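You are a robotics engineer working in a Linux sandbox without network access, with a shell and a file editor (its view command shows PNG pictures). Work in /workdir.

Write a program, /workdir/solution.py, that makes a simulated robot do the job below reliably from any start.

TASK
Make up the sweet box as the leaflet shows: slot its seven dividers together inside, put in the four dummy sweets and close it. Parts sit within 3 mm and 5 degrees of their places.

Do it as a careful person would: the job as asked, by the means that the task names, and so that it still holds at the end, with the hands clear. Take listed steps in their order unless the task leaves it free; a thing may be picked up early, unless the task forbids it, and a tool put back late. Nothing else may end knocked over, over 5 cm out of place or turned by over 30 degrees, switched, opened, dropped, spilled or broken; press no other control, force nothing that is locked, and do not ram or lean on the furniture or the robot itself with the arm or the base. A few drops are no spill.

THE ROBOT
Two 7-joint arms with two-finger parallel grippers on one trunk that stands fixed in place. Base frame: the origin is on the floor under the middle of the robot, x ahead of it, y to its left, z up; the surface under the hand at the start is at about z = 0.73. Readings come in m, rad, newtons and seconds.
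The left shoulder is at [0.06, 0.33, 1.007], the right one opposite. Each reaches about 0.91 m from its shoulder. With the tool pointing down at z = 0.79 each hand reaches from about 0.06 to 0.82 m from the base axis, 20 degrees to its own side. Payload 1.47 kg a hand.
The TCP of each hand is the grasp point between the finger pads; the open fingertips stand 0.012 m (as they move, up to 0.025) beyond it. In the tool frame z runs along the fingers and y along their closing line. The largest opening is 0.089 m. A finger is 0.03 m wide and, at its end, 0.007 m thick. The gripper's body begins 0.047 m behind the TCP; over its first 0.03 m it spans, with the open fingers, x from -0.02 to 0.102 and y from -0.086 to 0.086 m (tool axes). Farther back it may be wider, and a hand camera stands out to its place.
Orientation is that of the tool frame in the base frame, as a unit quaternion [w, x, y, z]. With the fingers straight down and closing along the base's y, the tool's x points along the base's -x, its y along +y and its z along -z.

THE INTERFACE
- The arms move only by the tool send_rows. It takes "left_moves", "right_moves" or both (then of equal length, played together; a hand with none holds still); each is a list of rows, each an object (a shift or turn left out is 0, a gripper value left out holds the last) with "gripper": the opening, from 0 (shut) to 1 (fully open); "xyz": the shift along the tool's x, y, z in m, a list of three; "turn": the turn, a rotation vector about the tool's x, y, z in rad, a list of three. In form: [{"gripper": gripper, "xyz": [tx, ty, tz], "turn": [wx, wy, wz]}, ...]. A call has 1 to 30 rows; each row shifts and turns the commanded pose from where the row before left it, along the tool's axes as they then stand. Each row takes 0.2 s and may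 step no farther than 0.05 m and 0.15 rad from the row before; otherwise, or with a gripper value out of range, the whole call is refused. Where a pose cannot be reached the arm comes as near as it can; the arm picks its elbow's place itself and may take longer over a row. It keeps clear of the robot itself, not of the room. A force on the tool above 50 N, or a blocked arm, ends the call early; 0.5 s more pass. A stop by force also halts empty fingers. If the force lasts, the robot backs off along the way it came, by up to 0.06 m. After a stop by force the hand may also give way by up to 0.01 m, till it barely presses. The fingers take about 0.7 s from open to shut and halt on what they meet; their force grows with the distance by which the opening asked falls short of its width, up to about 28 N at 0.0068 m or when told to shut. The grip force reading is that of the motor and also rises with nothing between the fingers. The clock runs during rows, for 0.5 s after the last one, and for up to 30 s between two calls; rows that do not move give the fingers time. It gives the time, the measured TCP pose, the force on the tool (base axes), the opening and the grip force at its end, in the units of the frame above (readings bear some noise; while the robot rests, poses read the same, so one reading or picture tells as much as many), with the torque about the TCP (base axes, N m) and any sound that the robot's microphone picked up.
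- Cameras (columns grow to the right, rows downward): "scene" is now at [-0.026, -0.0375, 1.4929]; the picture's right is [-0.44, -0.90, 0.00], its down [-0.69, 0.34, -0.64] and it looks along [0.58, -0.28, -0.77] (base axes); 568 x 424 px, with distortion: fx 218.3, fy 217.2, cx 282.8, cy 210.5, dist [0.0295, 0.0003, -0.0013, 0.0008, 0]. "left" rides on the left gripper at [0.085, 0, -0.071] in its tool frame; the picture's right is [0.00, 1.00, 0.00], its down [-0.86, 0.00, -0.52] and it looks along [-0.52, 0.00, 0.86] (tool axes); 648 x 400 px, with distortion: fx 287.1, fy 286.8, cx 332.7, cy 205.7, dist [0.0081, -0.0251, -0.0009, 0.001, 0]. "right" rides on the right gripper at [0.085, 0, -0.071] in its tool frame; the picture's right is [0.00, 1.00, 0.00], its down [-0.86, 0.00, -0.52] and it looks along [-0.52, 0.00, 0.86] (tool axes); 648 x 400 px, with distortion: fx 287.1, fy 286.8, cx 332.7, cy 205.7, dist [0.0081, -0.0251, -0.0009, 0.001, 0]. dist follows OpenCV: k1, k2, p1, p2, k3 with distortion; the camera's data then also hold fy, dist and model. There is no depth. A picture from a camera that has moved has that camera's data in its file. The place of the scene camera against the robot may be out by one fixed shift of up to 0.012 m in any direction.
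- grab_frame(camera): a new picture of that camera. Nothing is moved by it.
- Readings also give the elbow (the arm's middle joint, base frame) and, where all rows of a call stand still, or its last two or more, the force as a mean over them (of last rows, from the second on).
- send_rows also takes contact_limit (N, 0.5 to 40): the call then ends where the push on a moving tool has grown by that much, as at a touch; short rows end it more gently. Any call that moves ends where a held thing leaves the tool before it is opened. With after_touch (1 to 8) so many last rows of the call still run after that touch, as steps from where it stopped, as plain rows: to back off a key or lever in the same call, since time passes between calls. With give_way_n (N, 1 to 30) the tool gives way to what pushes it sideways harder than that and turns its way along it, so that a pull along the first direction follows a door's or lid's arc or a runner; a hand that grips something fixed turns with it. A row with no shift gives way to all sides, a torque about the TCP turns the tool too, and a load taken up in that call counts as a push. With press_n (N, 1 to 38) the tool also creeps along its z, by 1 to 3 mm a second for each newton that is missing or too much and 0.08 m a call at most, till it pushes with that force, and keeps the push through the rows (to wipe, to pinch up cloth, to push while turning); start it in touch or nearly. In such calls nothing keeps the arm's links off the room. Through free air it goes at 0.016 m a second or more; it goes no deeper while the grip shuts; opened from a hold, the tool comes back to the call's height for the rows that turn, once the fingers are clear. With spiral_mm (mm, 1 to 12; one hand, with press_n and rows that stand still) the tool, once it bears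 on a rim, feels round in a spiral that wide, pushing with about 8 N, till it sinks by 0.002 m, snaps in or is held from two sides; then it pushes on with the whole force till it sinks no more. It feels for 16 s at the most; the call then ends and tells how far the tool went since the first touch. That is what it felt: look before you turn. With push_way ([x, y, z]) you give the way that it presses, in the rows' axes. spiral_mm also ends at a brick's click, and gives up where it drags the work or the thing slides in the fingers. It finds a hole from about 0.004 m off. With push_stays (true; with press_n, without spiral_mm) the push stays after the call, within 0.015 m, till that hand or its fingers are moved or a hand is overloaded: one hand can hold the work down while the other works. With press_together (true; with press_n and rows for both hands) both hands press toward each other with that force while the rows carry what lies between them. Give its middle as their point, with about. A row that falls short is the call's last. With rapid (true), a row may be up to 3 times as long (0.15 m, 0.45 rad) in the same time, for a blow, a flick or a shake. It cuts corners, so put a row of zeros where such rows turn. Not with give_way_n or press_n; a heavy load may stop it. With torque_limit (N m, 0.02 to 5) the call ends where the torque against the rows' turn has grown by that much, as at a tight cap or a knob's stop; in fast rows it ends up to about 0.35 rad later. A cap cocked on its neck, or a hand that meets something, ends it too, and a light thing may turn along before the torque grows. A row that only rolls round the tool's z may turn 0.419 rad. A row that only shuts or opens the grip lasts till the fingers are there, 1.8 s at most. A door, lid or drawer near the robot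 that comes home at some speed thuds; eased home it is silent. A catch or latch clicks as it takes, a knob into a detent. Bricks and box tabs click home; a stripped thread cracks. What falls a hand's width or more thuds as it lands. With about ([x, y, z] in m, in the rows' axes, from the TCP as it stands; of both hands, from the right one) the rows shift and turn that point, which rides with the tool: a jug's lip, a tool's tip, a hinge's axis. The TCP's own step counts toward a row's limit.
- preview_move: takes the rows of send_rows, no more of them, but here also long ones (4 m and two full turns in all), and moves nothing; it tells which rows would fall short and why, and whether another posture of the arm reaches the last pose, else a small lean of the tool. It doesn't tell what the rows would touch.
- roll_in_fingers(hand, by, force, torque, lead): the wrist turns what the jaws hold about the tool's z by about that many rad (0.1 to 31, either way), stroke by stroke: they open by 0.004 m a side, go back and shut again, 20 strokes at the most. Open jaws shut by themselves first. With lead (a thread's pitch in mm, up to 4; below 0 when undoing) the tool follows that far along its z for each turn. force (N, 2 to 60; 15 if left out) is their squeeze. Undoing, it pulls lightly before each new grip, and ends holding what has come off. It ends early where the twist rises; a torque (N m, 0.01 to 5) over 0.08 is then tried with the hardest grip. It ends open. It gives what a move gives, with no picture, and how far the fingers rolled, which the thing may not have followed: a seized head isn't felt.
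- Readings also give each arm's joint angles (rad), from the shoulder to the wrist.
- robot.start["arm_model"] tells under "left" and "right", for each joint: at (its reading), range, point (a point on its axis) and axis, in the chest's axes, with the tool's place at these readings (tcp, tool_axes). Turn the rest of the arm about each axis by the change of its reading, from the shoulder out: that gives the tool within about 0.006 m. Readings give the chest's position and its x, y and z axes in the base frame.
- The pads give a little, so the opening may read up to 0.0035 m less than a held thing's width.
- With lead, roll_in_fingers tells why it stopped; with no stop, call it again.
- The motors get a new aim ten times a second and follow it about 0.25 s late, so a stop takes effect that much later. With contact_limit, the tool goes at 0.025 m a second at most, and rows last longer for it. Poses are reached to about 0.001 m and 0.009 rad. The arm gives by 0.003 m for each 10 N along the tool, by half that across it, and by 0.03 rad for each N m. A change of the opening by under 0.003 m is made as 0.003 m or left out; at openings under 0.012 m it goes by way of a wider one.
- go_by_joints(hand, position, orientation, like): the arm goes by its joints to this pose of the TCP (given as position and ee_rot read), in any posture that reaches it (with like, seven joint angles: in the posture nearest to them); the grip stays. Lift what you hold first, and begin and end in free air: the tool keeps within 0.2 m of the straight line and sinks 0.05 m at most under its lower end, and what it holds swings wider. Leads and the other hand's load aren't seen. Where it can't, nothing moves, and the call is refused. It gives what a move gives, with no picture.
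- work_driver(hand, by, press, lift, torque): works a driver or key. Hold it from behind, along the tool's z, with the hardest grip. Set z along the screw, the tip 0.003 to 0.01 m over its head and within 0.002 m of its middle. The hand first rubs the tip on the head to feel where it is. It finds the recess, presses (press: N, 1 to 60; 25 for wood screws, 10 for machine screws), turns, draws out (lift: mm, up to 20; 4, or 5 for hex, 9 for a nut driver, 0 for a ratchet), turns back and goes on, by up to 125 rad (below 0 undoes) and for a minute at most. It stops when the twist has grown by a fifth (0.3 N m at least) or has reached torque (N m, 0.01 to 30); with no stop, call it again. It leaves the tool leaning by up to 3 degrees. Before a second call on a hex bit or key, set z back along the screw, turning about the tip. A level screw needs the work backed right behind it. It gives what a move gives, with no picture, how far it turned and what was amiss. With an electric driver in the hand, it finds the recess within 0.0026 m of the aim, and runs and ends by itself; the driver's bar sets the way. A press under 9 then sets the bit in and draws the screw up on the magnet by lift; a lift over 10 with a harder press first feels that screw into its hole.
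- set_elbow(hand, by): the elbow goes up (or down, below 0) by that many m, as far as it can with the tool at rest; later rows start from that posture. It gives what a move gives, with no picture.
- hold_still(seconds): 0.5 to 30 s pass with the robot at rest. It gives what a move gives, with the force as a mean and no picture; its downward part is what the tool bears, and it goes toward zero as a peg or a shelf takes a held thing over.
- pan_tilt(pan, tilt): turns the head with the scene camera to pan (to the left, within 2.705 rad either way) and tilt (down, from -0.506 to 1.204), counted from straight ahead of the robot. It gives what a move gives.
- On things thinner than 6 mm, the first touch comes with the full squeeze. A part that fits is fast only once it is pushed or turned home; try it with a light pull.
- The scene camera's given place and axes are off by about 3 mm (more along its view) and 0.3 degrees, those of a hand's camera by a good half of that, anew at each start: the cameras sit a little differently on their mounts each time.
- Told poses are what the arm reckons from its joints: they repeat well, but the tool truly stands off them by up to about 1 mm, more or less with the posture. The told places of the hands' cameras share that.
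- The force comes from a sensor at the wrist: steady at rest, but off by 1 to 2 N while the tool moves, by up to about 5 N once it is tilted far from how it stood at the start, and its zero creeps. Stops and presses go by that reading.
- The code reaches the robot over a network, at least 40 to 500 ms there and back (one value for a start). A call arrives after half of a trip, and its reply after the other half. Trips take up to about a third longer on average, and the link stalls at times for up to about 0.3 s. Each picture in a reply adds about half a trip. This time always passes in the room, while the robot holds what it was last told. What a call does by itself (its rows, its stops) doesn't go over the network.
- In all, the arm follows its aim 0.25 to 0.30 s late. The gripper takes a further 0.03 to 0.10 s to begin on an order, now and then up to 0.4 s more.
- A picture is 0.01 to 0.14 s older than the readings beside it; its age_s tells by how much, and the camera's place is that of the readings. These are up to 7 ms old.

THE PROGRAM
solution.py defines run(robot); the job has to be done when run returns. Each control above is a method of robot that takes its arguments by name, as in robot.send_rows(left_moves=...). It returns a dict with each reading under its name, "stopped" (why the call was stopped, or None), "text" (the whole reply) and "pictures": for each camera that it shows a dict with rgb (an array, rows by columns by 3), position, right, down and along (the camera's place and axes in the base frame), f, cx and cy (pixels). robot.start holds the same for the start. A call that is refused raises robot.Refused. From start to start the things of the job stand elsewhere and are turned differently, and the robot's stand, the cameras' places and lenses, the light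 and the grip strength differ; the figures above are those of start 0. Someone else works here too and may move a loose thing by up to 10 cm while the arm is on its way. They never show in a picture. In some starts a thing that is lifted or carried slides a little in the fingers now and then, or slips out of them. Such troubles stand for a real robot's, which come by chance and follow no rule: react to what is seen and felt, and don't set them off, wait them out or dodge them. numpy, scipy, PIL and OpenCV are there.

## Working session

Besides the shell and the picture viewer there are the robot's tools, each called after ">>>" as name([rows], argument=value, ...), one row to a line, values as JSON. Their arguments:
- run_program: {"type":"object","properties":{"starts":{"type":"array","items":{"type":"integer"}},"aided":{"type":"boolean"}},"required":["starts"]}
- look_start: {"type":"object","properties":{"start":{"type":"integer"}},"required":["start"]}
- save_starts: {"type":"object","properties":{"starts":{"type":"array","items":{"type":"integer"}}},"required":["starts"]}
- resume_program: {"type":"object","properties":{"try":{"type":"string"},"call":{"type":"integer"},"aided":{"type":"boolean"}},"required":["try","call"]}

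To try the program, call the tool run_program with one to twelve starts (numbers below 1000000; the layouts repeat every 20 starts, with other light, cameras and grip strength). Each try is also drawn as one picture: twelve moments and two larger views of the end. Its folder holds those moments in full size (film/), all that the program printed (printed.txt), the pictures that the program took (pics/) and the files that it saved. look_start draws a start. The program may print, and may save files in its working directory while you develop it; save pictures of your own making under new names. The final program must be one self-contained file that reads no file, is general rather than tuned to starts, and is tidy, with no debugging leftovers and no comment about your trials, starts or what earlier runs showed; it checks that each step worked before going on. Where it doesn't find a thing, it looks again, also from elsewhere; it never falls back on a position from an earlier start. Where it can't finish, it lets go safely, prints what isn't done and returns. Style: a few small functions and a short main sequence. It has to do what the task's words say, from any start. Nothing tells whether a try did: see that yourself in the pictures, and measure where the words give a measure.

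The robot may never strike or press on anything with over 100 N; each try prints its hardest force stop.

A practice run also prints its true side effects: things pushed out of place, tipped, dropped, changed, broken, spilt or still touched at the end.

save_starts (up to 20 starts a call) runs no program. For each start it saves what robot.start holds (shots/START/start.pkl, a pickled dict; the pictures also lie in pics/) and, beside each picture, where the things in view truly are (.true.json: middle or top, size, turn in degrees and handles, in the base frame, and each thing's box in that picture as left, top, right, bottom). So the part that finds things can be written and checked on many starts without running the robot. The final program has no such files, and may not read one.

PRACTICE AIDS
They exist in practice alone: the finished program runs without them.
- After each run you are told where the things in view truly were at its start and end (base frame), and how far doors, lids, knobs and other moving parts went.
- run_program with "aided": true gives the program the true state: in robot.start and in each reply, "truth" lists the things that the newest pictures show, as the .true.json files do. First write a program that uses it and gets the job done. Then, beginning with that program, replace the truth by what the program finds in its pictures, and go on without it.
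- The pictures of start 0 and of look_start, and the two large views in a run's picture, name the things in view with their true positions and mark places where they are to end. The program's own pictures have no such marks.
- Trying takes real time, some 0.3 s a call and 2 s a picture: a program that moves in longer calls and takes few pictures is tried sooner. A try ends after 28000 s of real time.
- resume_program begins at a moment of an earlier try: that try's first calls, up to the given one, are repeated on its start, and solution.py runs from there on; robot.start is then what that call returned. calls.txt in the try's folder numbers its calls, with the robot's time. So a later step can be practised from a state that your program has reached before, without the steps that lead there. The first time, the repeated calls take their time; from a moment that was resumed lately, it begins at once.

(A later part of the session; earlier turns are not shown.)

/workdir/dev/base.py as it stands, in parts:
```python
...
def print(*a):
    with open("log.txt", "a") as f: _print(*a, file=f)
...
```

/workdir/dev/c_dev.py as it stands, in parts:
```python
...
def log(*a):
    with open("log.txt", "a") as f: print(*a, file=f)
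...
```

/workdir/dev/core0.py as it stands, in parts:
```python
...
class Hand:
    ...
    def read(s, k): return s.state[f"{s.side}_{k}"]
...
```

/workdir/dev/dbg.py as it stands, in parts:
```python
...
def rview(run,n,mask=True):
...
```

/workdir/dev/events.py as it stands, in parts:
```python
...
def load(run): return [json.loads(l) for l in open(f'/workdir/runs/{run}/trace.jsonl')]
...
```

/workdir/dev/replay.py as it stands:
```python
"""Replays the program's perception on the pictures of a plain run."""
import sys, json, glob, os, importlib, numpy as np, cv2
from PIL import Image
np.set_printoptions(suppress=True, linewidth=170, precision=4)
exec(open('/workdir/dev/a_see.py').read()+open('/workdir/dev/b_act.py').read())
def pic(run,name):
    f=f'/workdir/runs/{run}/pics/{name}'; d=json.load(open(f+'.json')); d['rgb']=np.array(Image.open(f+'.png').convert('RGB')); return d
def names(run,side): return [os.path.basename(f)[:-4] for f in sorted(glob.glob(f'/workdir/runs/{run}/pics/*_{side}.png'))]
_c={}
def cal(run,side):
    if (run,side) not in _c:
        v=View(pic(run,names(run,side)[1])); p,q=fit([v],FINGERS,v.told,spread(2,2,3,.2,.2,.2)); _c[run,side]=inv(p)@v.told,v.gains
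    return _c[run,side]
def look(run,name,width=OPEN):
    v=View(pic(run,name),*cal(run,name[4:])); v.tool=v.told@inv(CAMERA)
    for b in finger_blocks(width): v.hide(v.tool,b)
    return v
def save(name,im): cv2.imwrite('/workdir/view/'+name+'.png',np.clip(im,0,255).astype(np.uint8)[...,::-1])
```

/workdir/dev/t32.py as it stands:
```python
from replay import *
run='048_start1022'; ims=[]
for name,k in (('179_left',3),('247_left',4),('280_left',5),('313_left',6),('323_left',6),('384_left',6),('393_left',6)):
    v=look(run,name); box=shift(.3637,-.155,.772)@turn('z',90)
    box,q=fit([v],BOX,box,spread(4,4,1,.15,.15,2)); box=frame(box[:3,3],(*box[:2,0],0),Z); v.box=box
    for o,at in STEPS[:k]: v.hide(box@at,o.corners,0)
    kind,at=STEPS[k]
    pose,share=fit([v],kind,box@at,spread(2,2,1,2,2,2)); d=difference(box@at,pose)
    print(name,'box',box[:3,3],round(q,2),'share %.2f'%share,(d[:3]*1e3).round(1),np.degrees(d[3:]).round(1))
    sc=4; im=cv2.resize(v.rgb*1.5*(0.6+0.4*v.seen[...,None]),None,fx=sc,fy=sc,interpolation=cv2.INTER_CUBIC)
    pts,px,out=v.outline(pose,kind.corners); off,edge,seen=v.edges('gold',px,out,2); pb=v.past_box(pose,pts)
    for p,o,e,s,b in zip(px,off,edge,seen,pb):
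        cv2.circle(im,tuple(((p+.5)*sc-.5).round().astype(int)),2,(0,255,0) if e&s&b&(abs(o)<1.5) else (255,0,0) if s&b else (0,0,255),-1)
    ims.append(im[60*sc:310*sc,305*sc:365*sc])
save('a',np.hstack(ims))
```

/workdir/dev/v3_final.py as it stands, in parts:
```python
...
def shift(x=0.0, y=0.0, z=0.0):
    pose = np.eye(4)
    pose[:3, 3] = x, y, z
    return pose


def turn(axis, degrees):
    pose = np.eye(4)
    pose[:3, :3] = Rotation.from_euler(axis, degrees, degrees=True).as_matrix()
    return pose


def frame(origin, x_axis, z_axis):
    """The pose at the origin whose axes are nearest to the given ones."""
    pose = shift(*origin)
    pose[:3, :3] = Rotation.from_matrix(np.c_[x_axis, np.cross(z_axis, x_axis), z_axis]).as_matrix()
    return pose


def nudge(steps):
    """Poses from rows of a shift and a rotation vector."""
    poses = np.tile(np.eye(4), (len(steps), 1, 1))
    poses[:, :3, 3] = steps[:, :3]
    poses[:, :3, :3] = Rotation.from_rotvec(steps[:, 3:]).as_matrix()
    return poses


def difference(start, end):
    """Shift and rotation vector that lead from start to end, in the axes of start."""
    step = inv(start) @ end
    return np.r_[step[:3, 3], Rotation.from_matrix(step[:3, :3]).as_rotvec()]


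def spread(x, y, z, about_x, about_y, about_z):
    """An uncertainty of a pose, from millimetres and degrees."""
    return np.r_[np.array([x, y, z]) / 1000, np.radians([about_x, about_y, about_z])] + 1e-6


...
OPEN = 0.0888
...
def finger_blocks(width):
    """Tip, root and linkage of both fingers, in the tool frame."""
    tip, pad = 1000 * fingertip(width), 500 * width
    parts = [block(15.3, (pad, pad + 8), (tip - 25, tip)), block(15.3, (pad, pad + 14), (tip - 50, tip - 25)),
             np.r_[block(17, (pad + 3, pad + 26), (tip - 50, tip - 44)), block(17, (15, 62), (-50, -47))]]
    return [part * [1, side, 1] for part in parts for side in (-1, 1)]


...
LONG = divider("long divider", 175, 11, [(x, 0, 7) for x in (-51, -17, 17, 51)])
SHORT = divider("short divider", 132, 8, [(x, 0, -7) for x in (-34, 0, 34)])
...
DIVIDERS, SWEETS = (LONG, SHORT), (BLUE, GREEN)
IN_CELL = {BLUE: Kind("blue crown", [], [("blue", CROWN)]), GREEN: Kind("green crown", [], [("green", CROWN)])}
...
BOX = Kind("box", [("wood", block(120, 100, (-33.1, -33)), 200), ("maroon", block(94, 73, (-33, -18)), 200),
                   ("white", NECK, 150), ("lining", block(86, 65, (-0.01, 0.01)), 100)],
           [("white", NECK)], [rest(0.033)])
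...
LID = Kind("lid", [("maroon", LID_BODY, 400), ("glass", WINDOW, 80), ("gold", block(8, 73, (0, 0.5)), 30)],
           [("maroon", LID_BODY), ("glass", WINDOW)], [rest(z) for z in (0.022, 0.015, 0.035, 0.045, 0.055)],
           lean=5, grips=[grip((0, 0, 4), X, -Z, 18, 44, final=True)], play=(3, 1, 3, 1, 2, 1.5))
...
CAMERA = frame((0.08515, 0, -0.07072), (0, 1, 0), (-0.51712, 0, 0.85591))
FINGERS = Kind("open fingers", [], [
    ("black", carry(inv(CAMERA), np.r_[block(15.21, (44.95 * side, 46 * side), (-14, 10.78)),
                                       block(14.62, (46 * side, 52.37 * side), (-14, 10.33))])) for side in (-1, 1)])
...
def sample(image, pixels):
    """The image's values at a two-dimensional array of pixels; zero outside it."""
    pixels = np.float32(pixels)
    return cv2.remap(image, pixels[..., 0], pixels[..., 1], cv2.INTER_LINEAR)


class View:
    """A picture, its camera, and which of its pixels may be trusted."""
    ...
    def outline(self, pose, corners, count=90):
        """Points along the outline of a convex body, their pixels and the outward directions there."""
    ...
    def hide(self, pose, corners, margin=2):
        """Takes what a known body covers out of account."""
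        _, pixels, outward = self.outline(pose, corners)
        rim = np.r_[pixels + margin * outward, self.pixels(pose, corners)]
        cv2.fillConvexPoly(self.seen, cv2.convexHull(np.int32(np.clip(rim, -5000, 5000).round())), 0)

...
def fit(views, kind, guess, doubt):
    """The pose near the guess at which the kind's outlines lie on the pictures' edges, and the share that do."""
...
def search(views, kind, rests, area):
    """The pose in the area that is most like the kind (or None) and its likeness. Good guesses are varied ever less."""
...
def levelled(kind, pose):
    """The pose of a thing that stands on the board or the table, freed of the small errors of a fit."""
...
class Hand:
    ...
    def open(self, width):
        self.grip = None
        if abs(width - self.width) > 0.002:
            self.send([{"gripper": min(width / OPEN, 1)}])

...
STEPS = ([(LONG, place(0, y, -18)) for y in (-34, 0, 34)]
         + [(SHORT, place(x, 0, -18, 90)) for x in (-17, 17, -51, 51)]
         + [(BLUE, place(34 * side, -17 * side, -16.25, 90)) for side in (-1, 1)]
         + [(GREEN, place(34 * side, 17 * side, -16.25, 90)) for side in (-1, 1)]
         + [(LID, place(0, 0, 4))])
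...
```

View /workdir/view/a.png

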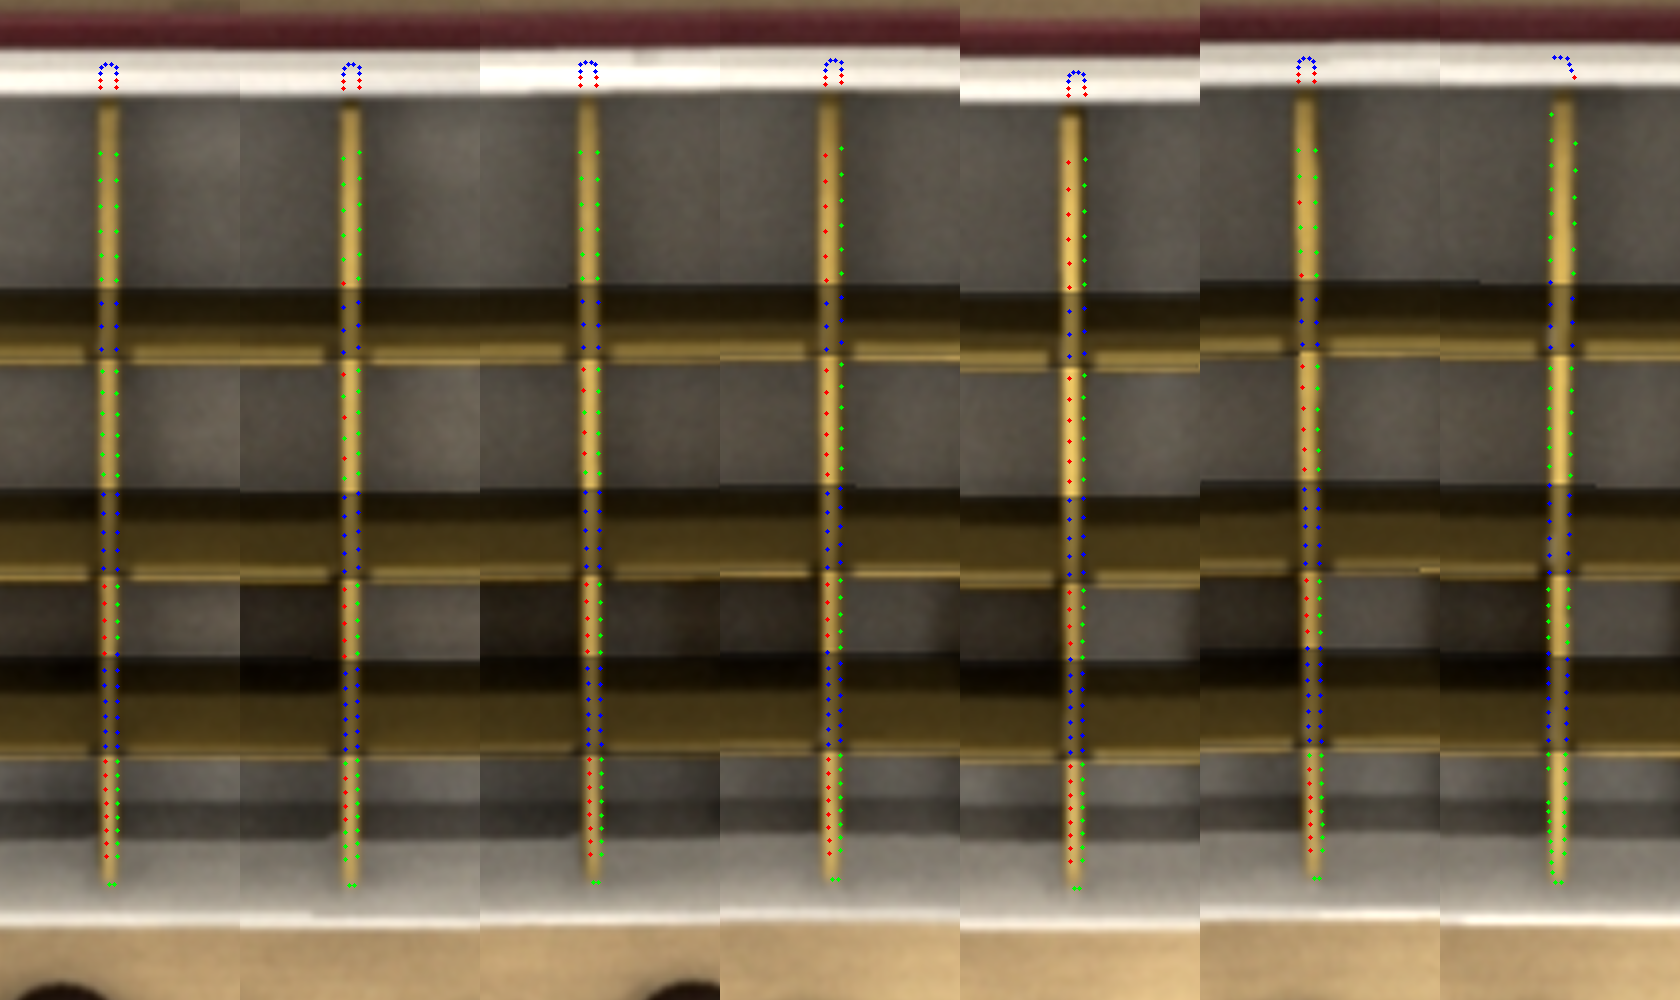

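```bash
cd /workdir/dev
cat > t33.py <<'E'
from replay import *
from multiprocessing import Pool
def one(run):
    out=[]
    sv=View(pic(run,[n for n in names(run,'scene')][1])); p,_=search([sv],BOX,BOX.rests[:1],((.55,-.05),.35)); p,_=fit([sv],BOX,p,spread(10,10,1,.2,.2,5)); box=levelled(BOX,p); box=box@turn('z',180*(box[1,0]<0))
    alln=sorted(names(run,'left')[2:]+names(run,'right')[2:]); first=True
    for name in alln:
        d=json.load(open(f'/workdir/runs/{run}/pics/{name}.json')); tool=frame(d['position'],d['right'],d['along'])@inv(CAMERA)
        if first:
            box,q=fit([look(run,name)],BOX,box,spread(10,10,1,.15,.15,5)); box=frame(box[:3,3],(*box[:2,0],0),Z); first=False
        for k,(kind,at) in enumerate(STEPS):
            for spin in (0,180):
                g=shift(z=.06)@box@at@turn('z',spin)@kind.grips[0].tool@shift(x=-0.05*(kind in SWEETS)); e=difference(g,tool)
                if norm(e[:3])<.009 and norm(e[3:])<.1:
                    v=look(run,name)
                    if kind is not LID:
                        b,q=fit([v],BOX,box,spread(4,4,1,.15,.15,2)); box=frame(b[:3,3],(*b[:2,0],0),Z); v.box=box
                    else: q=1
                    if kind in DIVIDERS:
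                        for o,a in STEPS[:k]: v.hide(box@a,o.corners,0)
                    pose,share=fit([v],IN_CELL.get(kind,kind),box@at,spread(2,2,1,2,2,2)); e=difference(box@at,pose)
                    out.append((run,name,k,share,norm(e[:3])*1e3,np.degrees(norm(e[3:])),q,box))
    return out
if __name__=='__main__':
    runs=[os.path.basename(r) for r in sorted(glob.glob('/workdir/runs/04[5678]_*'))]
    with Pool(4) as P: R=P.map(one,runs)
    import pickle; pickle.dump(R,open('misfits.pkl','wb'))
    for r in R:
        print(r[0][0],' '.join('%s%d:%.2f%s'%(o[1][4].upper(),o[2],o[3],'' if o[4]<3 and o[5]<5 else '(%.0f,%.0f)'%o[4:6]) for o in r),'box>=%.2f'%min(o[6] for o in r))
E
nproc; time python t33.py
```

```text
2
045_start18 R0:0.00 R0:0.92 R1:0.93 R2:0.93 R3:0.82 R4:0.90 R5:0.95 R6:0.96 R7:0.99 L8:0.00 R8:0.98 R9:0.98 R10:1.00 R11:0.27 R1:0.29 R11:0.94 box>=0.34
045_start42 L0:0.90 L1:0.91 L2:0.92 L3:0.97 L4:0.89 L5:0.96 L6:0.80 R7:0.91 R7:0.99 R8:0.97 R9:0.94 R10:0.92 R11:0.27 R1:0.34 R11:0.96 box>=0.38
045_start44 L0:0.90 L1:0.89 L2:0.93 L3:0.00 L3:0.81 L4:0.94 L5:0.89 L6:0.80 L7:1.00 R8:0.97 R9:0.97 R10:1.00 R11:0.27 R1:0.34 R11:0.94 box>=0.28
045_start50 L0:0.92 L1:0.96 L2:0.94 L3:0.95 L4:0.93 L5:0.95 L6:0.96 R7:0.97 L8:0.00 R8:0.97 R8:0.99 R9:1.00 L10:1.00 R11:0.27 R1:0.38 R11:0.96 box>=0.39
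045_start51 L0:0.94 L1:0.93 L2:0.93 L3:0.95 L4:0.96 L5:0.91 L6:0.89 R7:0.96 R8:0.96 R9:0.92 R10:0.99 R11:0.26 R1:0.39 R11:0.96(4,0) box>=0.38
045_start52 L0:0.90 L1:0.94 L2:0.91 L3:0.95 L4:0.84 L5:0.93 L6:0.96 L7:1.00 R8:0.97 R9:0.98 R10:1.00 R11:0.27 R1:0.38 R11:0.94 box>=0.39
045_start53 L0:0.92 L1:0.90 L2:0.92 L3:0.94 L4:0.80 L5:0.84 L6:0.91 R7:0.97 R8:0.98 R9:0.99 L10:1.00 R11:0.27 R1:0.32 R11:0.96 box>=0.33
045_start9 L0:0.93 L1:0.91 L2:0.93 L3:0.85 L4:0.79 L5:0.79 L6:0.84 L7:1.00 R8:0.99 R9:1.00 R9:1.00 L10:0.98 R11:0.26 R1:0.39 R11:0.96 box>=0.29
046_start1000 R0:0.98 R1:1.00 R2:0.99 R3:0.94 R4:0.96 R5:0.00 R5:0.95 R6:0.95 R7:0.99 R8:0.97 R9:0.99 L10:0.99 R11:0.27 R1:0.27 R11:0.96 box>=0.37
046_start1001 L0:0.92 L1:0.94 L2:0.97 L3:0.95 L4:0.85 L5:0.96 L6:0.88 R7:0.98 R8:0.97 R8:0.98 R9:1.00 R10:0.94 R11:0.27 R1:0.39 R11:0.96 box>=0.31
046_start1002 L0:0.90 L1:0.86 L2:0.91 L3:0.94 L4:0.95 L5:0.95 L6:0.95 R7:0.99 R8:0.99 R9:0.98 R10:0.98 R11:0.27 R1:0.30 R11:0.96 box>=0.36
046_start1003 L0:0.99 L1:0.96 L2:0.94 L3:0.96 L4:0.95 L5:0.94 L6:0.93 L7:0.96 L8:0.98 L9:0.99 R10:0.99 R11:0.27 R1:0.36 R11:0.96 box>=0.29
046_start1004 L0:0.93 L1:0.94 L2:0.92 L3:0.88 L4:0.96 L5:0.78 L6:0.85 L7:1.00 R8:0.99 R9:0.94 R10:0.99 R11:0.27 R1:0.37 R11:0.94 box>=0.31
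046_start1005 L0:0.92 L1:0.92 L2:0.94 L3:0.96 L4:0.75 L5:0.95 L6:0.82 R7:0.96 R8:0.96 R9:0.91 R10:0.94 R11:0.26 R1:0.28 R11:0.94 box>=0.38
046_start1006 L0:0.98 L1:0.92 L2:0.89 L3:0.93 L4:0.96 L5:0.80 L6:0.93 R7:1.00 R8:0.98 R9:0.93 R10:0.94 R11:0.27 R1:0.38 R11:0.96 box>=0.35
046_start1007 L0:0.92 L1:0.92 L2:0.93 L3:0.96 L4:0.95 L5:0.96 L6:0.96 L7:0.00 R7:0.99 R8:0.99 R9:0.99 R10:0.96 R11:0.27 R1:0.38 R11:0.96 box>=0.39
046_start1008 R0:0.93 R1:0.92 R2:0.97 R3:0.78 R4:0.85 R5:0.96 R6:0.85 R7:0.96 R8:0.94 R8:0.99 R9:0.90 R10:0.94 R11:0.27 R1:0.37 R11:0.96 box>=0.34
046_start1009 L0:0.93 L1:0.92 R2:0.00 L2:0.90 L3:0.96 L4:0.96 L5:0.96 L6:0.96 L7:0.00 R7:0.97 R8:1.00 R9:0.98 L10:1.00 R11:0.27 R1:0.34 R11:0.96 box>=0.32
046_start1010 L0:0.93 L1:0.96 R2:0.61 L2:0.86 L3:0.76 L4:0.00 L4:0.95 L5:0.95 L6:0.00 L6:0.79 L7:0.99 R8:0.97 R9:1.00 L10:1.00 R11:0.27 R1:0.37 R11:0.96 box>=0.34
046_start1011 L0:0.93 L1:0.93 L2:0.92 L3:0.97 L4:0.94 L5:0.95 L6:0.90 R7:1.00 R8:1.00 R8:0.99 R9:0.92 R10:1.00 R11:0.27 R1:0.33 R11:0.96 box>=0.37
047_start1000 R0:0.96 R1:0.00 R1:1.00 R2:0.97 R3:0.96 R4:0.82 R5:0.95 R6:0.88 R7:0.97 R8:0.99 R9:1.00 L10:0.98 R11:0.27 R1:0.34 R11:0.96 box>=0.38
047_start1007 L0:0.92 L1:0.94 L2:0.93 L3:0.96 L4:0.96 L5:0.95 L6:0.96 R7:1.00 R8:0.99 R9:1.00 R10:0.97 R10:0.99 R11:0.27 R1:0.37 R11:0.96 box>=0.37
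047_start1009 L0:0.88 L1:0.92 R2:0.00 L2:0.91 L3:0.93 L4:0.96 L5:0.00 L5:0.95 L6:0.96 L7:1.00 R8:0.97 R9:1.00 L10:1.00 R11:0.27 R1:0.37 R11:0.96 box>=0.30
047_start1010 L0:0.92 L1:0.90 L2:0.93 L3:0.77 L4:0.76 L5:0.84 L6:0.93 L7:1.00 L7:1.00 R8:0.98 R9:1.00 L10:0.97 R11:0.27 R1:0.34 R11:0.96(4,0) box>=0.30
048_start1012 L0:0.92 L1:0.87 L2:0.86 L3:0.98 L4:0.68 L5:0.96 L6:0.95 L7:0.97 R8:1.00 R9:1.00 R10:0.98 R10:0.94 R11:0.26 R1:0.37 R11:0.96 box>=0.33
048_start1013 L0:0.93 L1:0.99 L2:0.97 L3:0.98 L4:0.96 L5:0.98 L6:0.96 R7:0.97 R8:0.97 R9:0.99 L10:0.98 R11:0.26 R1:0.34 R11:0.96 box>=0.35
048_start1014 R0:0.98 R1:0.94 R2:0.90 L3:0.00 L3:0.87 L4:0.98 L5:0.95 L6:0.00 R6:0.89 R7:1.00 R8:0.98 R9:0.93 L10:1.00 L10:1.00 L10:1.00 R11:0.26 R1:0.36 R11:0.94 box>=0.38
048_start1015 L0:0.92 L1:0.93 L2:0.96 L3:0.96 L4:0.94 L5:0.95 L6:0.98 R7:0.97 R8:0.96 R9:0.99 R10:0.92 R11:0.27 R1:0.40 R11:0.96 box>=0.37
048_start1016 L0:0.94 L1:0.94 L2:0.87 L3:0.93 L4:0.91 L5:0.89 L6:0.78 R7:1.00 R8:0.99 R9:0.99 R10:0.97 R10:0.94 R11:0.26 R1:0.34 R11:0.96 box>=0.33
048_start1017 L0:0.94 L1:0.94 L2:0.94 L3:0.96 L4:0.96 L5:0.98 L6:0.98 R7:0.99 L8:0.99 L8:1.00 R9:0.96 R10:0.98 R11:0.27 R1:0.26 R11:0.96 box>=0.35
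048_start1018 R0:0.92 R1:0.00 R1:0.96 R2:0.91 R3:0.95 R4:0.92 R5:0.89 R6:0.96 R7:0.96 R8:0.98 R9:0.96 R10:1.00 R11:0.27 R1:0.37 R11:0.95 box>=0.32
048_start1019 L0:0.97 L1:0.90 L2:0.87 L3:0.89 L4:0.79 L5:0.61 L6:0.95 L7:0.97 L7:1.00 L8:1.00 R9:0.92 R10:0.96 R11:0.27 R1:0.31 R11:0.96 box>=0.38
048_start1022 L0:0.83 L1:0.93 L2:0.89 L3:0.72 L4:0.00 L4:0.86 L5:0.61 L6:0.53 L6:0.51 L6:0.70 L6:0.98 R7:0.98 R8:0.98 R9:0.99 R10:0.98 R11:0.27 R1:0.36 R11:0.94 box>=0.38
048_start1024 L0:0.93 L1:0.88 L2:0.90 L3:0.91 L4:0.87 L5:0.72 L6:0.78 L7:1.00 R8:0.99 L9:0.00 L9:0.98 L10:1.00 L10:1.00 L11:0.26 L1:0.34 L11:0.96(3,0) box>=0.31
048_start1026 L0:0.92 L1:0.96 L2:0.92 L3:0.96 L4:0.96 L5:0.96 L6:0.96 R7:0.98 R8:0.97 R9:0.92 R10:0.97 R11:0.27 R11:0.29 R1:0.38 R11:0.96 box>=0.28
048_start1028 R0:0.99 R1:0.92 R2:0.54(4,3) R2:0.99 R3:0.96 R4:0.89 L5:0.00 L5:0.93 L6:0.95 R7:1.00 R8:0.94 R9:0.99 R10:0.94 R11:0.27 R11:0.27 R11:0.26 R1:0.38 R11:0.96 box>=0.37
real	1m2.789s
user	1m50.962s
sys	0m8.501s
```

```bash
cd /workdir/dev; cat > t34.py <<'E'
from replay import *
from scipy.optimize import curve_fit
from scipy.special import erf
import pickle
def softness(run,side):
    p=pic(run,names(run,side)[1]); v=View(p); pose,q=fit([v],FINGERS,v.told,spread(2,2,3,.2,.2,.2)); g=np.float32(p['rgb']).mean(2); S=[]
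    t=np.arange(-6,6.1,.5)
    for _,c in FINGERS.outlines:
        _,px,out=v.outline(pose,c); L=sample(g,px[:,None]+t[:,None]*out[:,None])
        for l in L:
            if l[-4:].mean()-l[:4].mean()>40 and np.ptp(l[-5:])<10 and np.ptp(l[:5])<10:
                try: S.append(abs(curve_fit(lambda t,a,b,m,s:a+b*erf((t-m)/s/2**.5),t,l,[l.mean(),30,0,1])[0][3]))
                except Exception: pass
    return np.median(S) if S else np.nan, q
R={}
for r in sorted(glob.glob('/workdir/runs/04[568]_*')):
    run=os.path.basename(r); R[run]=[softness(run,s) for s in ('left','right')]
    print(run,np.round(R[run],2).tolist())
a=np.array(list(R.values()))[:,:,0].ravel(); print(np.sort(a).round(2))
E
python t34.py 2>/dev/null
cat > t35.py <<'E'
from replay import *
import pickle
from multiprocessing import Pool
R=pickle.load(open('misfits.pkl','rb'))
cases=[o for r in R for i,o in enumerate(r) if o[2]<7 and not (i and r[i-1][2]==11)]
TH=(1,1.2,1.35,1.5); BL=(0,0.8)
def one(o):
    run,name,k,share,_,_,_,box=o; kind,at=STEPS[k]; res=[]
    for blur in BL:
        p=pic(run,name)
        if blur: p['rgb']=cv2.GaussianBlur(np.float32(p['rgb']),(0,0),blur)
        v=View(p,*cal(run,name[4:])); v.box=box
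        for b in finger_blocks(OPEN): v.hide(v.told@inv(CAMERA),b)
        for ot,a in STEPS[:k]: v.hide(box@a,ot.corners,0)
        for th in TH:
            K=copy(kind); K.outlines=[('gold',kind.corners*[1,th,1])]
            pose,s=fit([v],K,box@at,spread(2,2,1,2,2,2)); e=difference(box@at,pose); res.append((s,norm(e[:3])*1e3,np.degrees(norm(e[3:]))))
    return res
if __name__=='__main__':
    with Pool(2) as P: A=np.array(P.map(one,cases,chunksize=20))
    neg=np.array([o[3]<.1 or (o[0],o[1]) in(('046_start1010','160_right'),('048_start1028','139_right')) for o in cases]); short=np.array([o[2]>2 for o in cases])
    for i,(b,th) in enumerate(product(BL,TH)):
        print('blur',b,'th',th,'short lowest',np.sort(A[~neg&short,i,0])[:5].round(2),'long',np.sort(A[~neg&~short,i,0])[:3].round(2),'max err',A[~neg,i,1:].max(0).round(1),'neg',np.sort(A[neg,i,0])[-3:].round(2))
    print(len(cases),neg.sum())
E
time python t35.py
```

```text
045_start18 [[0.58, 0.6], [1.06, 0.58]]
045_start42 [[0.64, 0.57], [0.87, 0.59]]
045_start44 [[0.85, 0.58], [0.8, 0.6]]
045_start50 [[0.56, 0.6], [0.69, 0.6]]
045_start51 [[0.73, 0.59], [1.02, 0.61]]
045_start52 [[0.77, 0.62], [0.83, 0.6]]
045_start53 [[0.65, 0.58], [0.99, 0.58]]
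045_start9 [[0.57, 0.61], [0.62, 0.59]]
046_start1000 [[0.68, 0.61], [0.74, 0.6]]
046_start1001 [[0.58, 0.6], [0.59, 0.6]]
046_start1002 [[0.76, 0.62], [0.52, 0.59]]
046_start1003 [[0.56, 0.59], [0.99, 0.58]]
046_start1004 [[0.86, 0.59], [0.91, 0.59]]
046_start1005 [[0.73, 0.63], [1.06, 0.58]]
046_start1006 [[1.07, 0.61], [0.75, 0.61]]
046_start1007 [[0.6, 0.6], [0.57, 0.61]]
046_start1008 [[0.66, 0.61], [0.82, 0.54]]
046_start1009 [[0.75, 0.62], [0.92, 0.58]]
046_start1010 [[0.69, 0.6], [0.67, 0.61]]
046_start1011 [[0.7, 0.56], [0.73, 0.6]]
048_start1012 [[1.05, 0.6], [0.66, 0.6]]
048_start1013 [[0.47, 0.58], [1.05, 0.6]]
048_start1014 [[0.66, 0.64], [0.93, 0.58]]
048_start1015 [[1.09, 0.56], [0.79, 0.6]]
048_start1016 [[0.69, 0.6], [0.54, 0.59]]
048_start1017 [[0.5, 0.6], [0.86, 0.6]]
048_start1018 [[0.82, 0.61], [0.79, 0.58]]
048_start1019 [[0.71, 0.59], [0.67, 0.56]]
048_start1022 [[0.69, 0.59], [0.48, 0.6]]
048_start1024 [[0.78, 0.6], [0.78, 0.59]]
048_start1026 [[0.82, 0.62], [0.58, 0.59]]
048_start1028 [[0.85, 0.58], [0.65, 0.59]]
[0.47 0.48 0.5  0.52 0.54 0.56 0.56 0.57 0.57 0.58 0.58 0.58 0.59 0.6  0.62 0.64 0.65 0.65 0.66 0.66 0.66 0.67 0.67 0.68 0.69 0.69 0.69 0.69 0.7  0.71 0.73 0.73 0.73
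 0.74 0.75 0.75 0.76 0.77 0.78 0.78 0.79 0.79 0.8  0.82 0.82 0.82 0.83 0.85 0.85 0.86 0.86 0.87 0.91 0.92 0.93 0.99 0.99 1.02 1.05 1.05 1.06 1.06 1.07 1.09]
blur 0 th 1 short lowest [0.51 0.53 0.61 0.61 0.68] long [0.83 0.86 0.86] max err [1.2 4.4] neg [0.   0.54 0.61]
blur 0 th 1.2 short lowest [0.83 0.85 0.86 0.87 0.87] long [0.9 0.9 0.9] max err [1.7 2.2] neg [0.   0.51 0.62]
blur 0 th 1.35 short lowest [0.86 0.87 0.89 0.89 0.89] long [0.91 0.92 0.92] max err [1.2 1.5] neg [0.   0.53 0.62]
blur 0 th 1.5 short lowest [0.87 0.88 0.89 0.89 0.91] long [0.91 0.91 0.92] max err [1.2 1.5] neg [0.   0.53 0.57]
blur 0.8 th 1 short lowest [0.49 0.51 0.56 0.63 0.64] long [0.84 0.84 0.87] max err [1.3 4. ] neg [0.   0.54 0.61]
blur 0.8 th 1.2 short lowest [0.81 0.85 0.87 0.87 0.87] long [0.9  0.9  0.91] max err [1.1 2.2] neg [0.   0.51 0.61]
blur 0.8 th 1.35 short lowest [0.87 0.89 0.89 0.89 0.89] long [0.91 0.92 0.93] max err [1.1 1.5] neg [0.   0.53 0.62]
blur 0.8 th 1.5 short lowest [0.87 0.89 0.89 0.89 0.89] long [0.93 0.93 0.94] max err [1.1 1.6] neg [0.   0.53 0.59]
271 16
real	0m26.812s
user	0m46.620s
sys	0m4.185s
```

```bash
cd /workdir/dev
cat > t36.py <<'E'
import glob,re,collections,numpy as np
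S=collections.defaultdict(list)
for r in sorted(glob.glob('/workdir/runs/04[0-7]_*')+glob.glob('/workdir/runs/03[0-9]_*')):
    try: L=open(r+'/log.txt').read().splitlines()
    except Exception: continue
    for l in L:
        m=re.match(r'(\d+)\s+fit (\w+) (.*?) q(\S+) ',l)
        if not m: continue
        e=re.search(r'err \[(.*?)\]',l); err=np.linalg.norm(list(map(float,e[1].split()))) if e else -1
        S[m[2],re.sub('blue|green','',m[3])].append((float(m[4]),err,r[14:],m[1]))
for k,v in sorted(S.items()):
    good=sorted(x for x in v if 0<=x[1]<4 or x[1]<0); 
    print(k,len(v),len(good),'low:',[(x[0],x[2][:3]+x[2][9:],x[3]) for x in good[:7]])
E
python t36.py; grep -n "IN_CELL" a_see.py b_act.py c_dev.py d_drop.py
```

```text
('calibrate', 'open fingers') 54 54 low: [(0.57, '03238', '16'), (0.57, '03626', '18'), (0.57, '04542', '7'), (0.57, '0471007', '7'), (0.58, '03219', '7'), (0.58, '03226', '16'), (0.58, '03726', '9')]
('check_place', ' sweet') 20 20 low: [(0.6, '03219', '437'), (0.66, '03226', '372'), (0.66, '03226', '316'), (0.66, '0327', '328'), (0.67, '03226', '289'), (0.67, '0327', '355'), (0.67, '03219', '320')]
('check_place', 'lid') 4 4 low: [(0.93, '03219', '473'), (0.96, '0327', '474'), (0.96, '03226', '405'), (0.96, '03238', '502')]
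('check_place', 'long divider') 12 12 low: [(0.91, '0327', '97'), (0.92, '03238', '137'), (0.92, '03219', '93'), (0.92, '03219', '64'), (0.92, '0327', '126'), (0.92, '03226', '62'), (0.92, '03226', '93')]
('check_place', 'short divider') 19 19 low: [(0.85, '03110', '160'), (0.86, '03238', '279'), (0.87, '03238', '183'), (0.91, '03110', '89'), (0.93, '03238', '248'), (0.94, '03110', '256'), (0.95, '03226', '219')]
('look_over', ' sweet') 83 83 low: [(0.59, '04326', '117'), (0.75, '04553', '279'), (0.76, '0471010', '309'), (0.77, '04542', '291'), (0.77, '03238', '303'), (0.78, '04553', '279'), (0.79, '04551', '284')]
('look_over', 'lid') 10 7 low: [(0.9, '04553', '279'), (0.92, '04226', '164'), (0.92, '03238', '303'), (0.92, '04518', '341'), (0.93, '04542', '291'), (0.96, '0327', '286'), (0.97, '0471007', '269')]
('look_over', 'long divider') 4 4 low: [(0.76, '0471000', '92'), (0.91, '0471010', '45'), (0.92, '0471010', '45'), (0.94, '04518', '62')]
('look_over', 'short divider') 17 14 low: [(0.8, '03110', '50'), (0.8, '0471000', '92'), (0.81, '04518', '62'), (0.84, '0471009', '329'), (0.87, '0471009', '158'), (0.89, '04518', '62'), (0.9, '0471009', '158')]
('measure_box', 'box') 631 620 low: [(0.0, '04226', '168'), (0.52, '04226', '132'), (0.54, '04226', '95'), (0.85, '04226', '62'), (0.88, '03219', '280'), (0.92, '0471009', '158'), (0.93, '04544', '359')]
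('measure_hold', ' sweet') 96 94 low: [(0.77, '04426', '129'), (0.84, '03219', '401'), (0.94, '03926', '46'), (0.94, '0327', '406'), (0.94, '0471000', '443'), (0.96, '04544', '393'), (0.96, '0471000', '388')]
('measure_hold', 'lid') 19 19 low: [(0.87, '0471007', '461'), (0.9, '0459', '411'), (0.9, '04552', '439'), (0.9, '03219', '455'), (0.9, '04026', '264'), (0.91, '04126', '210'), (0.91, '04553', '436')]
('measure_hold', 'long divider') 52 52 low: [(0.86, '0471009', '173'), (0.89, '0471009', '139'), (0.94, '0471009', '185'), (0.97, '0471010', '92'), (0.97, '0327', '111'), (0.97, '04552', '107'), (1.0, '03238', '44')]
('measure_hold', 'short divider') 75 75 low: [(0.44, '04544', '285'), (0.62, '03226', '202'), (0.65, '04550', '203'), (0.67, '0471010', '250'), (0.68, '04552', '206'), (0.68, '03226', '169'), (0.68, '0327', '242')]
('misfit', ' crown') 73 65 low: [(0.9, '04542', '414'), (0.91, '04426', '205'), (0.91, '04126', '192'), (0.92, '04542', '316'), (0.92, '04126', '178'), (0.92, '04426', '178'), (0.92, '04126', '135')]
('misfit', ' sweet') 25 22 low: [(0.36, '03926', '99'), (0.47, '03926', '157'), (0.62, '03926', '120'), (0.64, '03926', '146'), (0.64, '03926', '108'), (0.66, '03926', '110'), (0.67, '03926', '72')]
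('misfit', 'lid') 19 17 low: [(0.94, '04552', '449'), (0.94, '04542', '445'), (0.94, '04544', '497'), (0.94, '04518', '520'), (0.96, '04126', '221'), (0.96, '03926', '223'), (0.96, '04226', '177')]
('misfit', 'long divider') 39 34 low: [(0.88, '0471009', '62'), (0.89, '04544', '106'), (0.9, '0471010', '107'), (0.9, '04553', '93'), (0.9, '04552', '62'), (0.9, '04542', '68'), (0.91, '0471009', '234')]
('misfit', 'short divider') 50 47 low: [(0.68, '04544', '270'), (0.76, '0471010', '205'), (0.78, '04518', '189'), (0.79, '0471010', '169'), (0.79, '0459', '228'), (0.79, '0459', '199'), (0.8, '0471000', '228')]
('pick_up', ' sweet') 126 119 low: [(0.21, '03426', '95'), (0.24, '03726', '267'), (0.34, '03426', '353'), (0.37, '03426', '221'), (0.4, '03426', '326'), (0.41, '03426', '119'), (0.43, '03426', '376')]
('pick_up', 'lid') 23 23 low: [(0.92, '03219', '446'), (0.92, '04226', '67'), (0.93, '04551', '411'), (0.93, '0471007', '452'), (0.93, '04026', '255'), (0.93, '04226', '30'), (0.93, '03926', '201')]
('pick_up', 'long divider') 52 52 low: [(0.69, '0471010', '83'), (0.77, '0459', '109'), (0.79, '04542', '104'), (0.87, '04518', '67'), (0.87, '03238', '71'), (0.87, '04551', '100'), (0.88, '04553', '98')]
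('pick_up', 'short divider') 69 68 low: [(0.7, '03110', '58'), (0.82, '04551', '162'), (0.84, '04518', '241'), (0.84, '03238', '224'), (0.84, '04542', '137'), (0.86, '04518', '194'), (0.87, '04544', '240')]
('sight', 'box') 119 57 low: [(0.87, '0471009', '146'), (0.92, '0471009', '108'), (0.92, '03726', '189'), (0.96, '04544', '154'), (0.96, '0471009', '312'), (0.96, '03726', '251'), (0.96, '03726', '273')]
('sight', 'leaflet') 119 119 low: [(0.51, '03326', '19'), (0.52, '03326', '12'), (0.52, '03326', '33'), (0.52, '03726', '273'), (0.54, '03326', '14'), (0.54, '03326', '32'), (0.54, '03326', '40')]
('sight', 'lid') 32 13 low: [(0.89, '03726', '5'), (0.89, '03926', '5'), (0.89, '04126', '5'), (0.9, '03226', '3'), (0.9, '03426', '5'), (0.9, '03626', '5'), (0.9, '03826', '5')]
('survey', ' sweet') 198 156 low: [(0.35, '03826', '169'), (0.37, '04326', '129'), (0.37, '04326', '373'), (0.39, '04326', '304'), (0.39, '04326', '342'), (0.4, '04326', '84'), (0.41, '04326', '246')]
('survey', 'lid') 12 4 low: [(0.79, '04226', '62'), (0.93, '04226', '95'), (0.93, '04226', '132'), (0.93, '04226', '62')]
('survey', 'long divider') 60 49 low: [(0.81, '04553', '33'), (0.82, '03226', '33'), (0.83, '04553', '33'), (0.85, '03219', '33'), (0.86, '04544', '33'), (0.89, '04552', '33'), (0.9, '04553', '33')]
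('survey', 'short divider') 87 63 low: [(0.33, '04544', '171'), (0.76, '0471000', '30'), (0.8, '0471010', '33'), (0.8, '0471010', '33'), (0.81, '0471000', '30'), (0.81, '03238', '30'), (0.82, '04553', '33')]
a_see.py:226:IN_CELL = {BLUE: Kind("blue crown", [], [("blue", CROWN)]), GREEN: Kind("green crown", [], [("green", CROWN)])}
b_act.py:529:        pose, share = fit([view], IN_CELL.get(kind, kind), self.box @ at, spread(2, 2, 1, 2, 2, 2))
```

```bash
cd /workdir/dev; cat > t37.py <<'E'
from dbg import *
import re,os,collections
from multiprocessing import Pool
cases=[]
for r in sorted(glob.glob('/workdir/runs/04[57]_*')):
    for l in open(r+'/log.txt'):
        m=re.match(r'(\d+)\s+fit (measure_hold|pick_up) (long|short).*? q(\S+) \[(.*?)\] \[(.*?)\] d \[(.*?)\] \[(.*?)\]',l)
        if m: cases.append((os.path.basename(r),)+m.groups())
F=lambda s: np.array(list(map(float,s.split())))
TH=(1,1.2,1.35)
def one(c):
    run,n,what,kn,q,p,e,dt,dr=c; kind={'long':LONG,'short':SHORT}[kn]
    v,d=rview(run,int(n)); P=shift(*F(p)); P[:3,:3]=Rotation.from_euler('ZYX',F(e),degrees=True).as_matrix()
    G=P@inv(nudge(np.r_[F(dt)/1e3,np.radians(F(dr))][None])[0]); up=abs(P[2,2])>.95
    doubt=spread(2,2,1.5,1,1,1) if what=='pick_up' else spread(*(kind.play if up else (3,2,3,6,3,2)))
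    t=min((t for t in d['truth'] if kn+' divider' in t['name']),key=lambda t:norm(np.array(t['centre'])-P[:3,3]),default=None)
    out=[]
    for th in TH:
        K=copy(kind); K.outlines=[('gold',kind.corners*[1,th,1])]
        pose,s=fit([v],K,G,doubt); err=pose[:3,:3].T@(pose[:3,3]-t['centre'])*1e3 if t else np.full(3,np.nan)
        out.append((s,*err,np.degrees(np.arcsin(pose[2,1])),np.degrees(np.arcsin(pose[2,0]))))
    return (what,kn,up),out
if __name__=='__main__':
    with Pool(2) as P: R=P.map(one,cases,chunksize=10)
    G=collections.defaultdict(list)
    for k,o in R: G[k].append(o)
    for k,A in sorted(G.items()):
        A=np.array(A); print(k,len(A))
        for i,th in enumerate(TH): print('   ',th,'low',np.sort(A[:,i,0])[:4].round(2),'mean err',np.nanmean(A[:,i,1:4],0).round(2),'sd',np.nanstd(A[:,i,1:],0).round(2),'max',np.nanmax(abs(A[:,i,1:4]),0).round(1))
E
time python t37.py
```

```text
('measure_hold', 'long', np.False_) 3
    1 low [0.86 0.89 0.95] mean err [ 0.05  0.68 -0.43] sd [ 0.45  0.5   1.13 61.6  13.55] max [0.5 1.3 1.9]
    1.2 low [0.9  0.91 0.97] mean err [-0.32  0.71 -0.46] sd [ 0.53  0.48  1.1  61.65 13.51] max [1.1 1.4 1.9]
    1.35 low [0.89 0.92 0.95] mean err [-0.67  0.73 -0.49] sd [ 0.65  0.57  1.1  61.69 13.47] max [1.6 1.4 2. ]
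('measure_hold', 'long', np.True_) 37
    1 low [1. 1. 1. 1.] mean err [0.33 0.21 0.08] sd [0.79 0.74 0.66 0.16 0.17] max [2.1 1.7 2.9]
    1.2 low [0.85 0.88 0.88 0.91] mean err [0.32 0.17 0.03] sd [0.79 0.68 0.66 0.18 0.17] max [2.1 1.6 2.8]
    1.35 low [0.46 0.53 0.55 0.55] mean err [0.32 0.12 0.05] sd [0.79 0.61 0.66 0.17 0.17] max [2.1 1.6 2.9]
('measure_hold', 'short', np.False_) 2
    1 low [0.45 0.9 ] mean err [-0.83  0.15 -0.25] sd [0.36 0.12 0.14 6.82 7.38] max [1.2 0.3 0.4]
    1.2 low [0.45 0.92] mean err [-1.22  0.01 -0.26] sd [0.33 0.17 0.12 6.91 7.44] max [1.6 0.2 0.4]
    1.35 low [0.43 0.95] mean err [-1.26  0.01 -0.31] sd [0.29 0.17 0.14 6.95 7.48] max [1.5 0.2 0.4]
('measure_hold', 'short', np.True_) 49
    1 low [0.65 0.65 0.66 0.68] mean err [-0.34  0.28  0.36] sd [0.85 0.88 1.09 0.19 0.17] max [2.1 2.5 3.7]
    1.2 low [0.65 0.66 0.67 0.67] mean err [-0.37  0.24  0.31] sd [0.86 0.85 1.09 0.19 0.17] max [2.1 2.4 3.7]
    1.35 low [0.37 0.38 0.38 0.38] mean err [-0.37  0.17  0.32] sd [0.86 0.81 1.09 0.19 0.17] max [2.1 2.3 3.7]
('pick_up', 'long', np.False_) 2
    1 low [0.9  0.92] mean err [0.14 0.93 0.35] sd [ 0.37  0.42  0.95 72.61 13.83] max [0.5 1.4 1.3]
    1.2 low [0.91 0.96] mean err [-0.2   0.96  0.33] sd [ 0.43  0.7   0.93 72.58 13.85] max [0.6 1.7 1.3]
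    1.35 low [0.91 0.96] mean err [-0.37  1.05  0.3 ] sd [ 0.54  0.85  0.92 72.57 13.86] max [0.9 1.9 1.2]
('pick_up', 'long', np.True_) 38
    1 low [0.68 0.77 0.78 0.87] mean err [ 0.3   0.25 -0.26] sd [0.7  0.85 0.26 1.24 0.2 ] max [1.8 2.3 0.7]
    1.2 low [0.91 0.92 0.93 0.93] mean err [ 0.31  0.29 -0.26] sd [0.69 0.83 0.33 0.66 0.19] max [1.7 2.3 0.8]
    1.35 low [0.94 0.96 0.97 0.97] mean err [ 0.32  0.3  -0.4 ] sd [0.69 0.83 0.27 0.28 0.19] max [1.7 2.3 0.9]
('pick_up', 'short', np.False_) 1
    1 low [0.97] mean err [ 0.65  0.41 -0.66] sd [0. 0. 0. 0. 0.] max [0.6 0.4 0.7]
    1.2 low [0.97] mean err [ 0.26  0.13 -0.65] sd [0. 0. 0. 0. 0.] max [0.3 0.1 0.6]
    1.35 low [0.98] mean err [ 0.05 -0.03 -0.63] sd [0. 0. 0. 0. 0.] max [0.1 0.  0.6]
('pick_up', 'short', np.True_) 49
    1 low [0.81 0.83 0.84 0.87] mean err [ 0.15  0.28 -0.19] sd [0.69 0.87 0.22 1.32 0.1 ] max [1.7 2.7 0.7]
    1.2 low [0.9  0.91 0.93 0.94] mean err [ 0.13  0.29 -0.22] sd [0.68 0.86 0.22 0.6  0.1 ] max [1.7 2.8 0.8]
    1.35 low [0.92 0.94 0.94 0.96] mean err [ 0.11  0.32 -0.34] sd [0.68 0.85 0.25 0.28 0.13] max [1.7 2.8 1. ]
real	0m10.713s
user	0m17.543s
sys	0m1.468s
```

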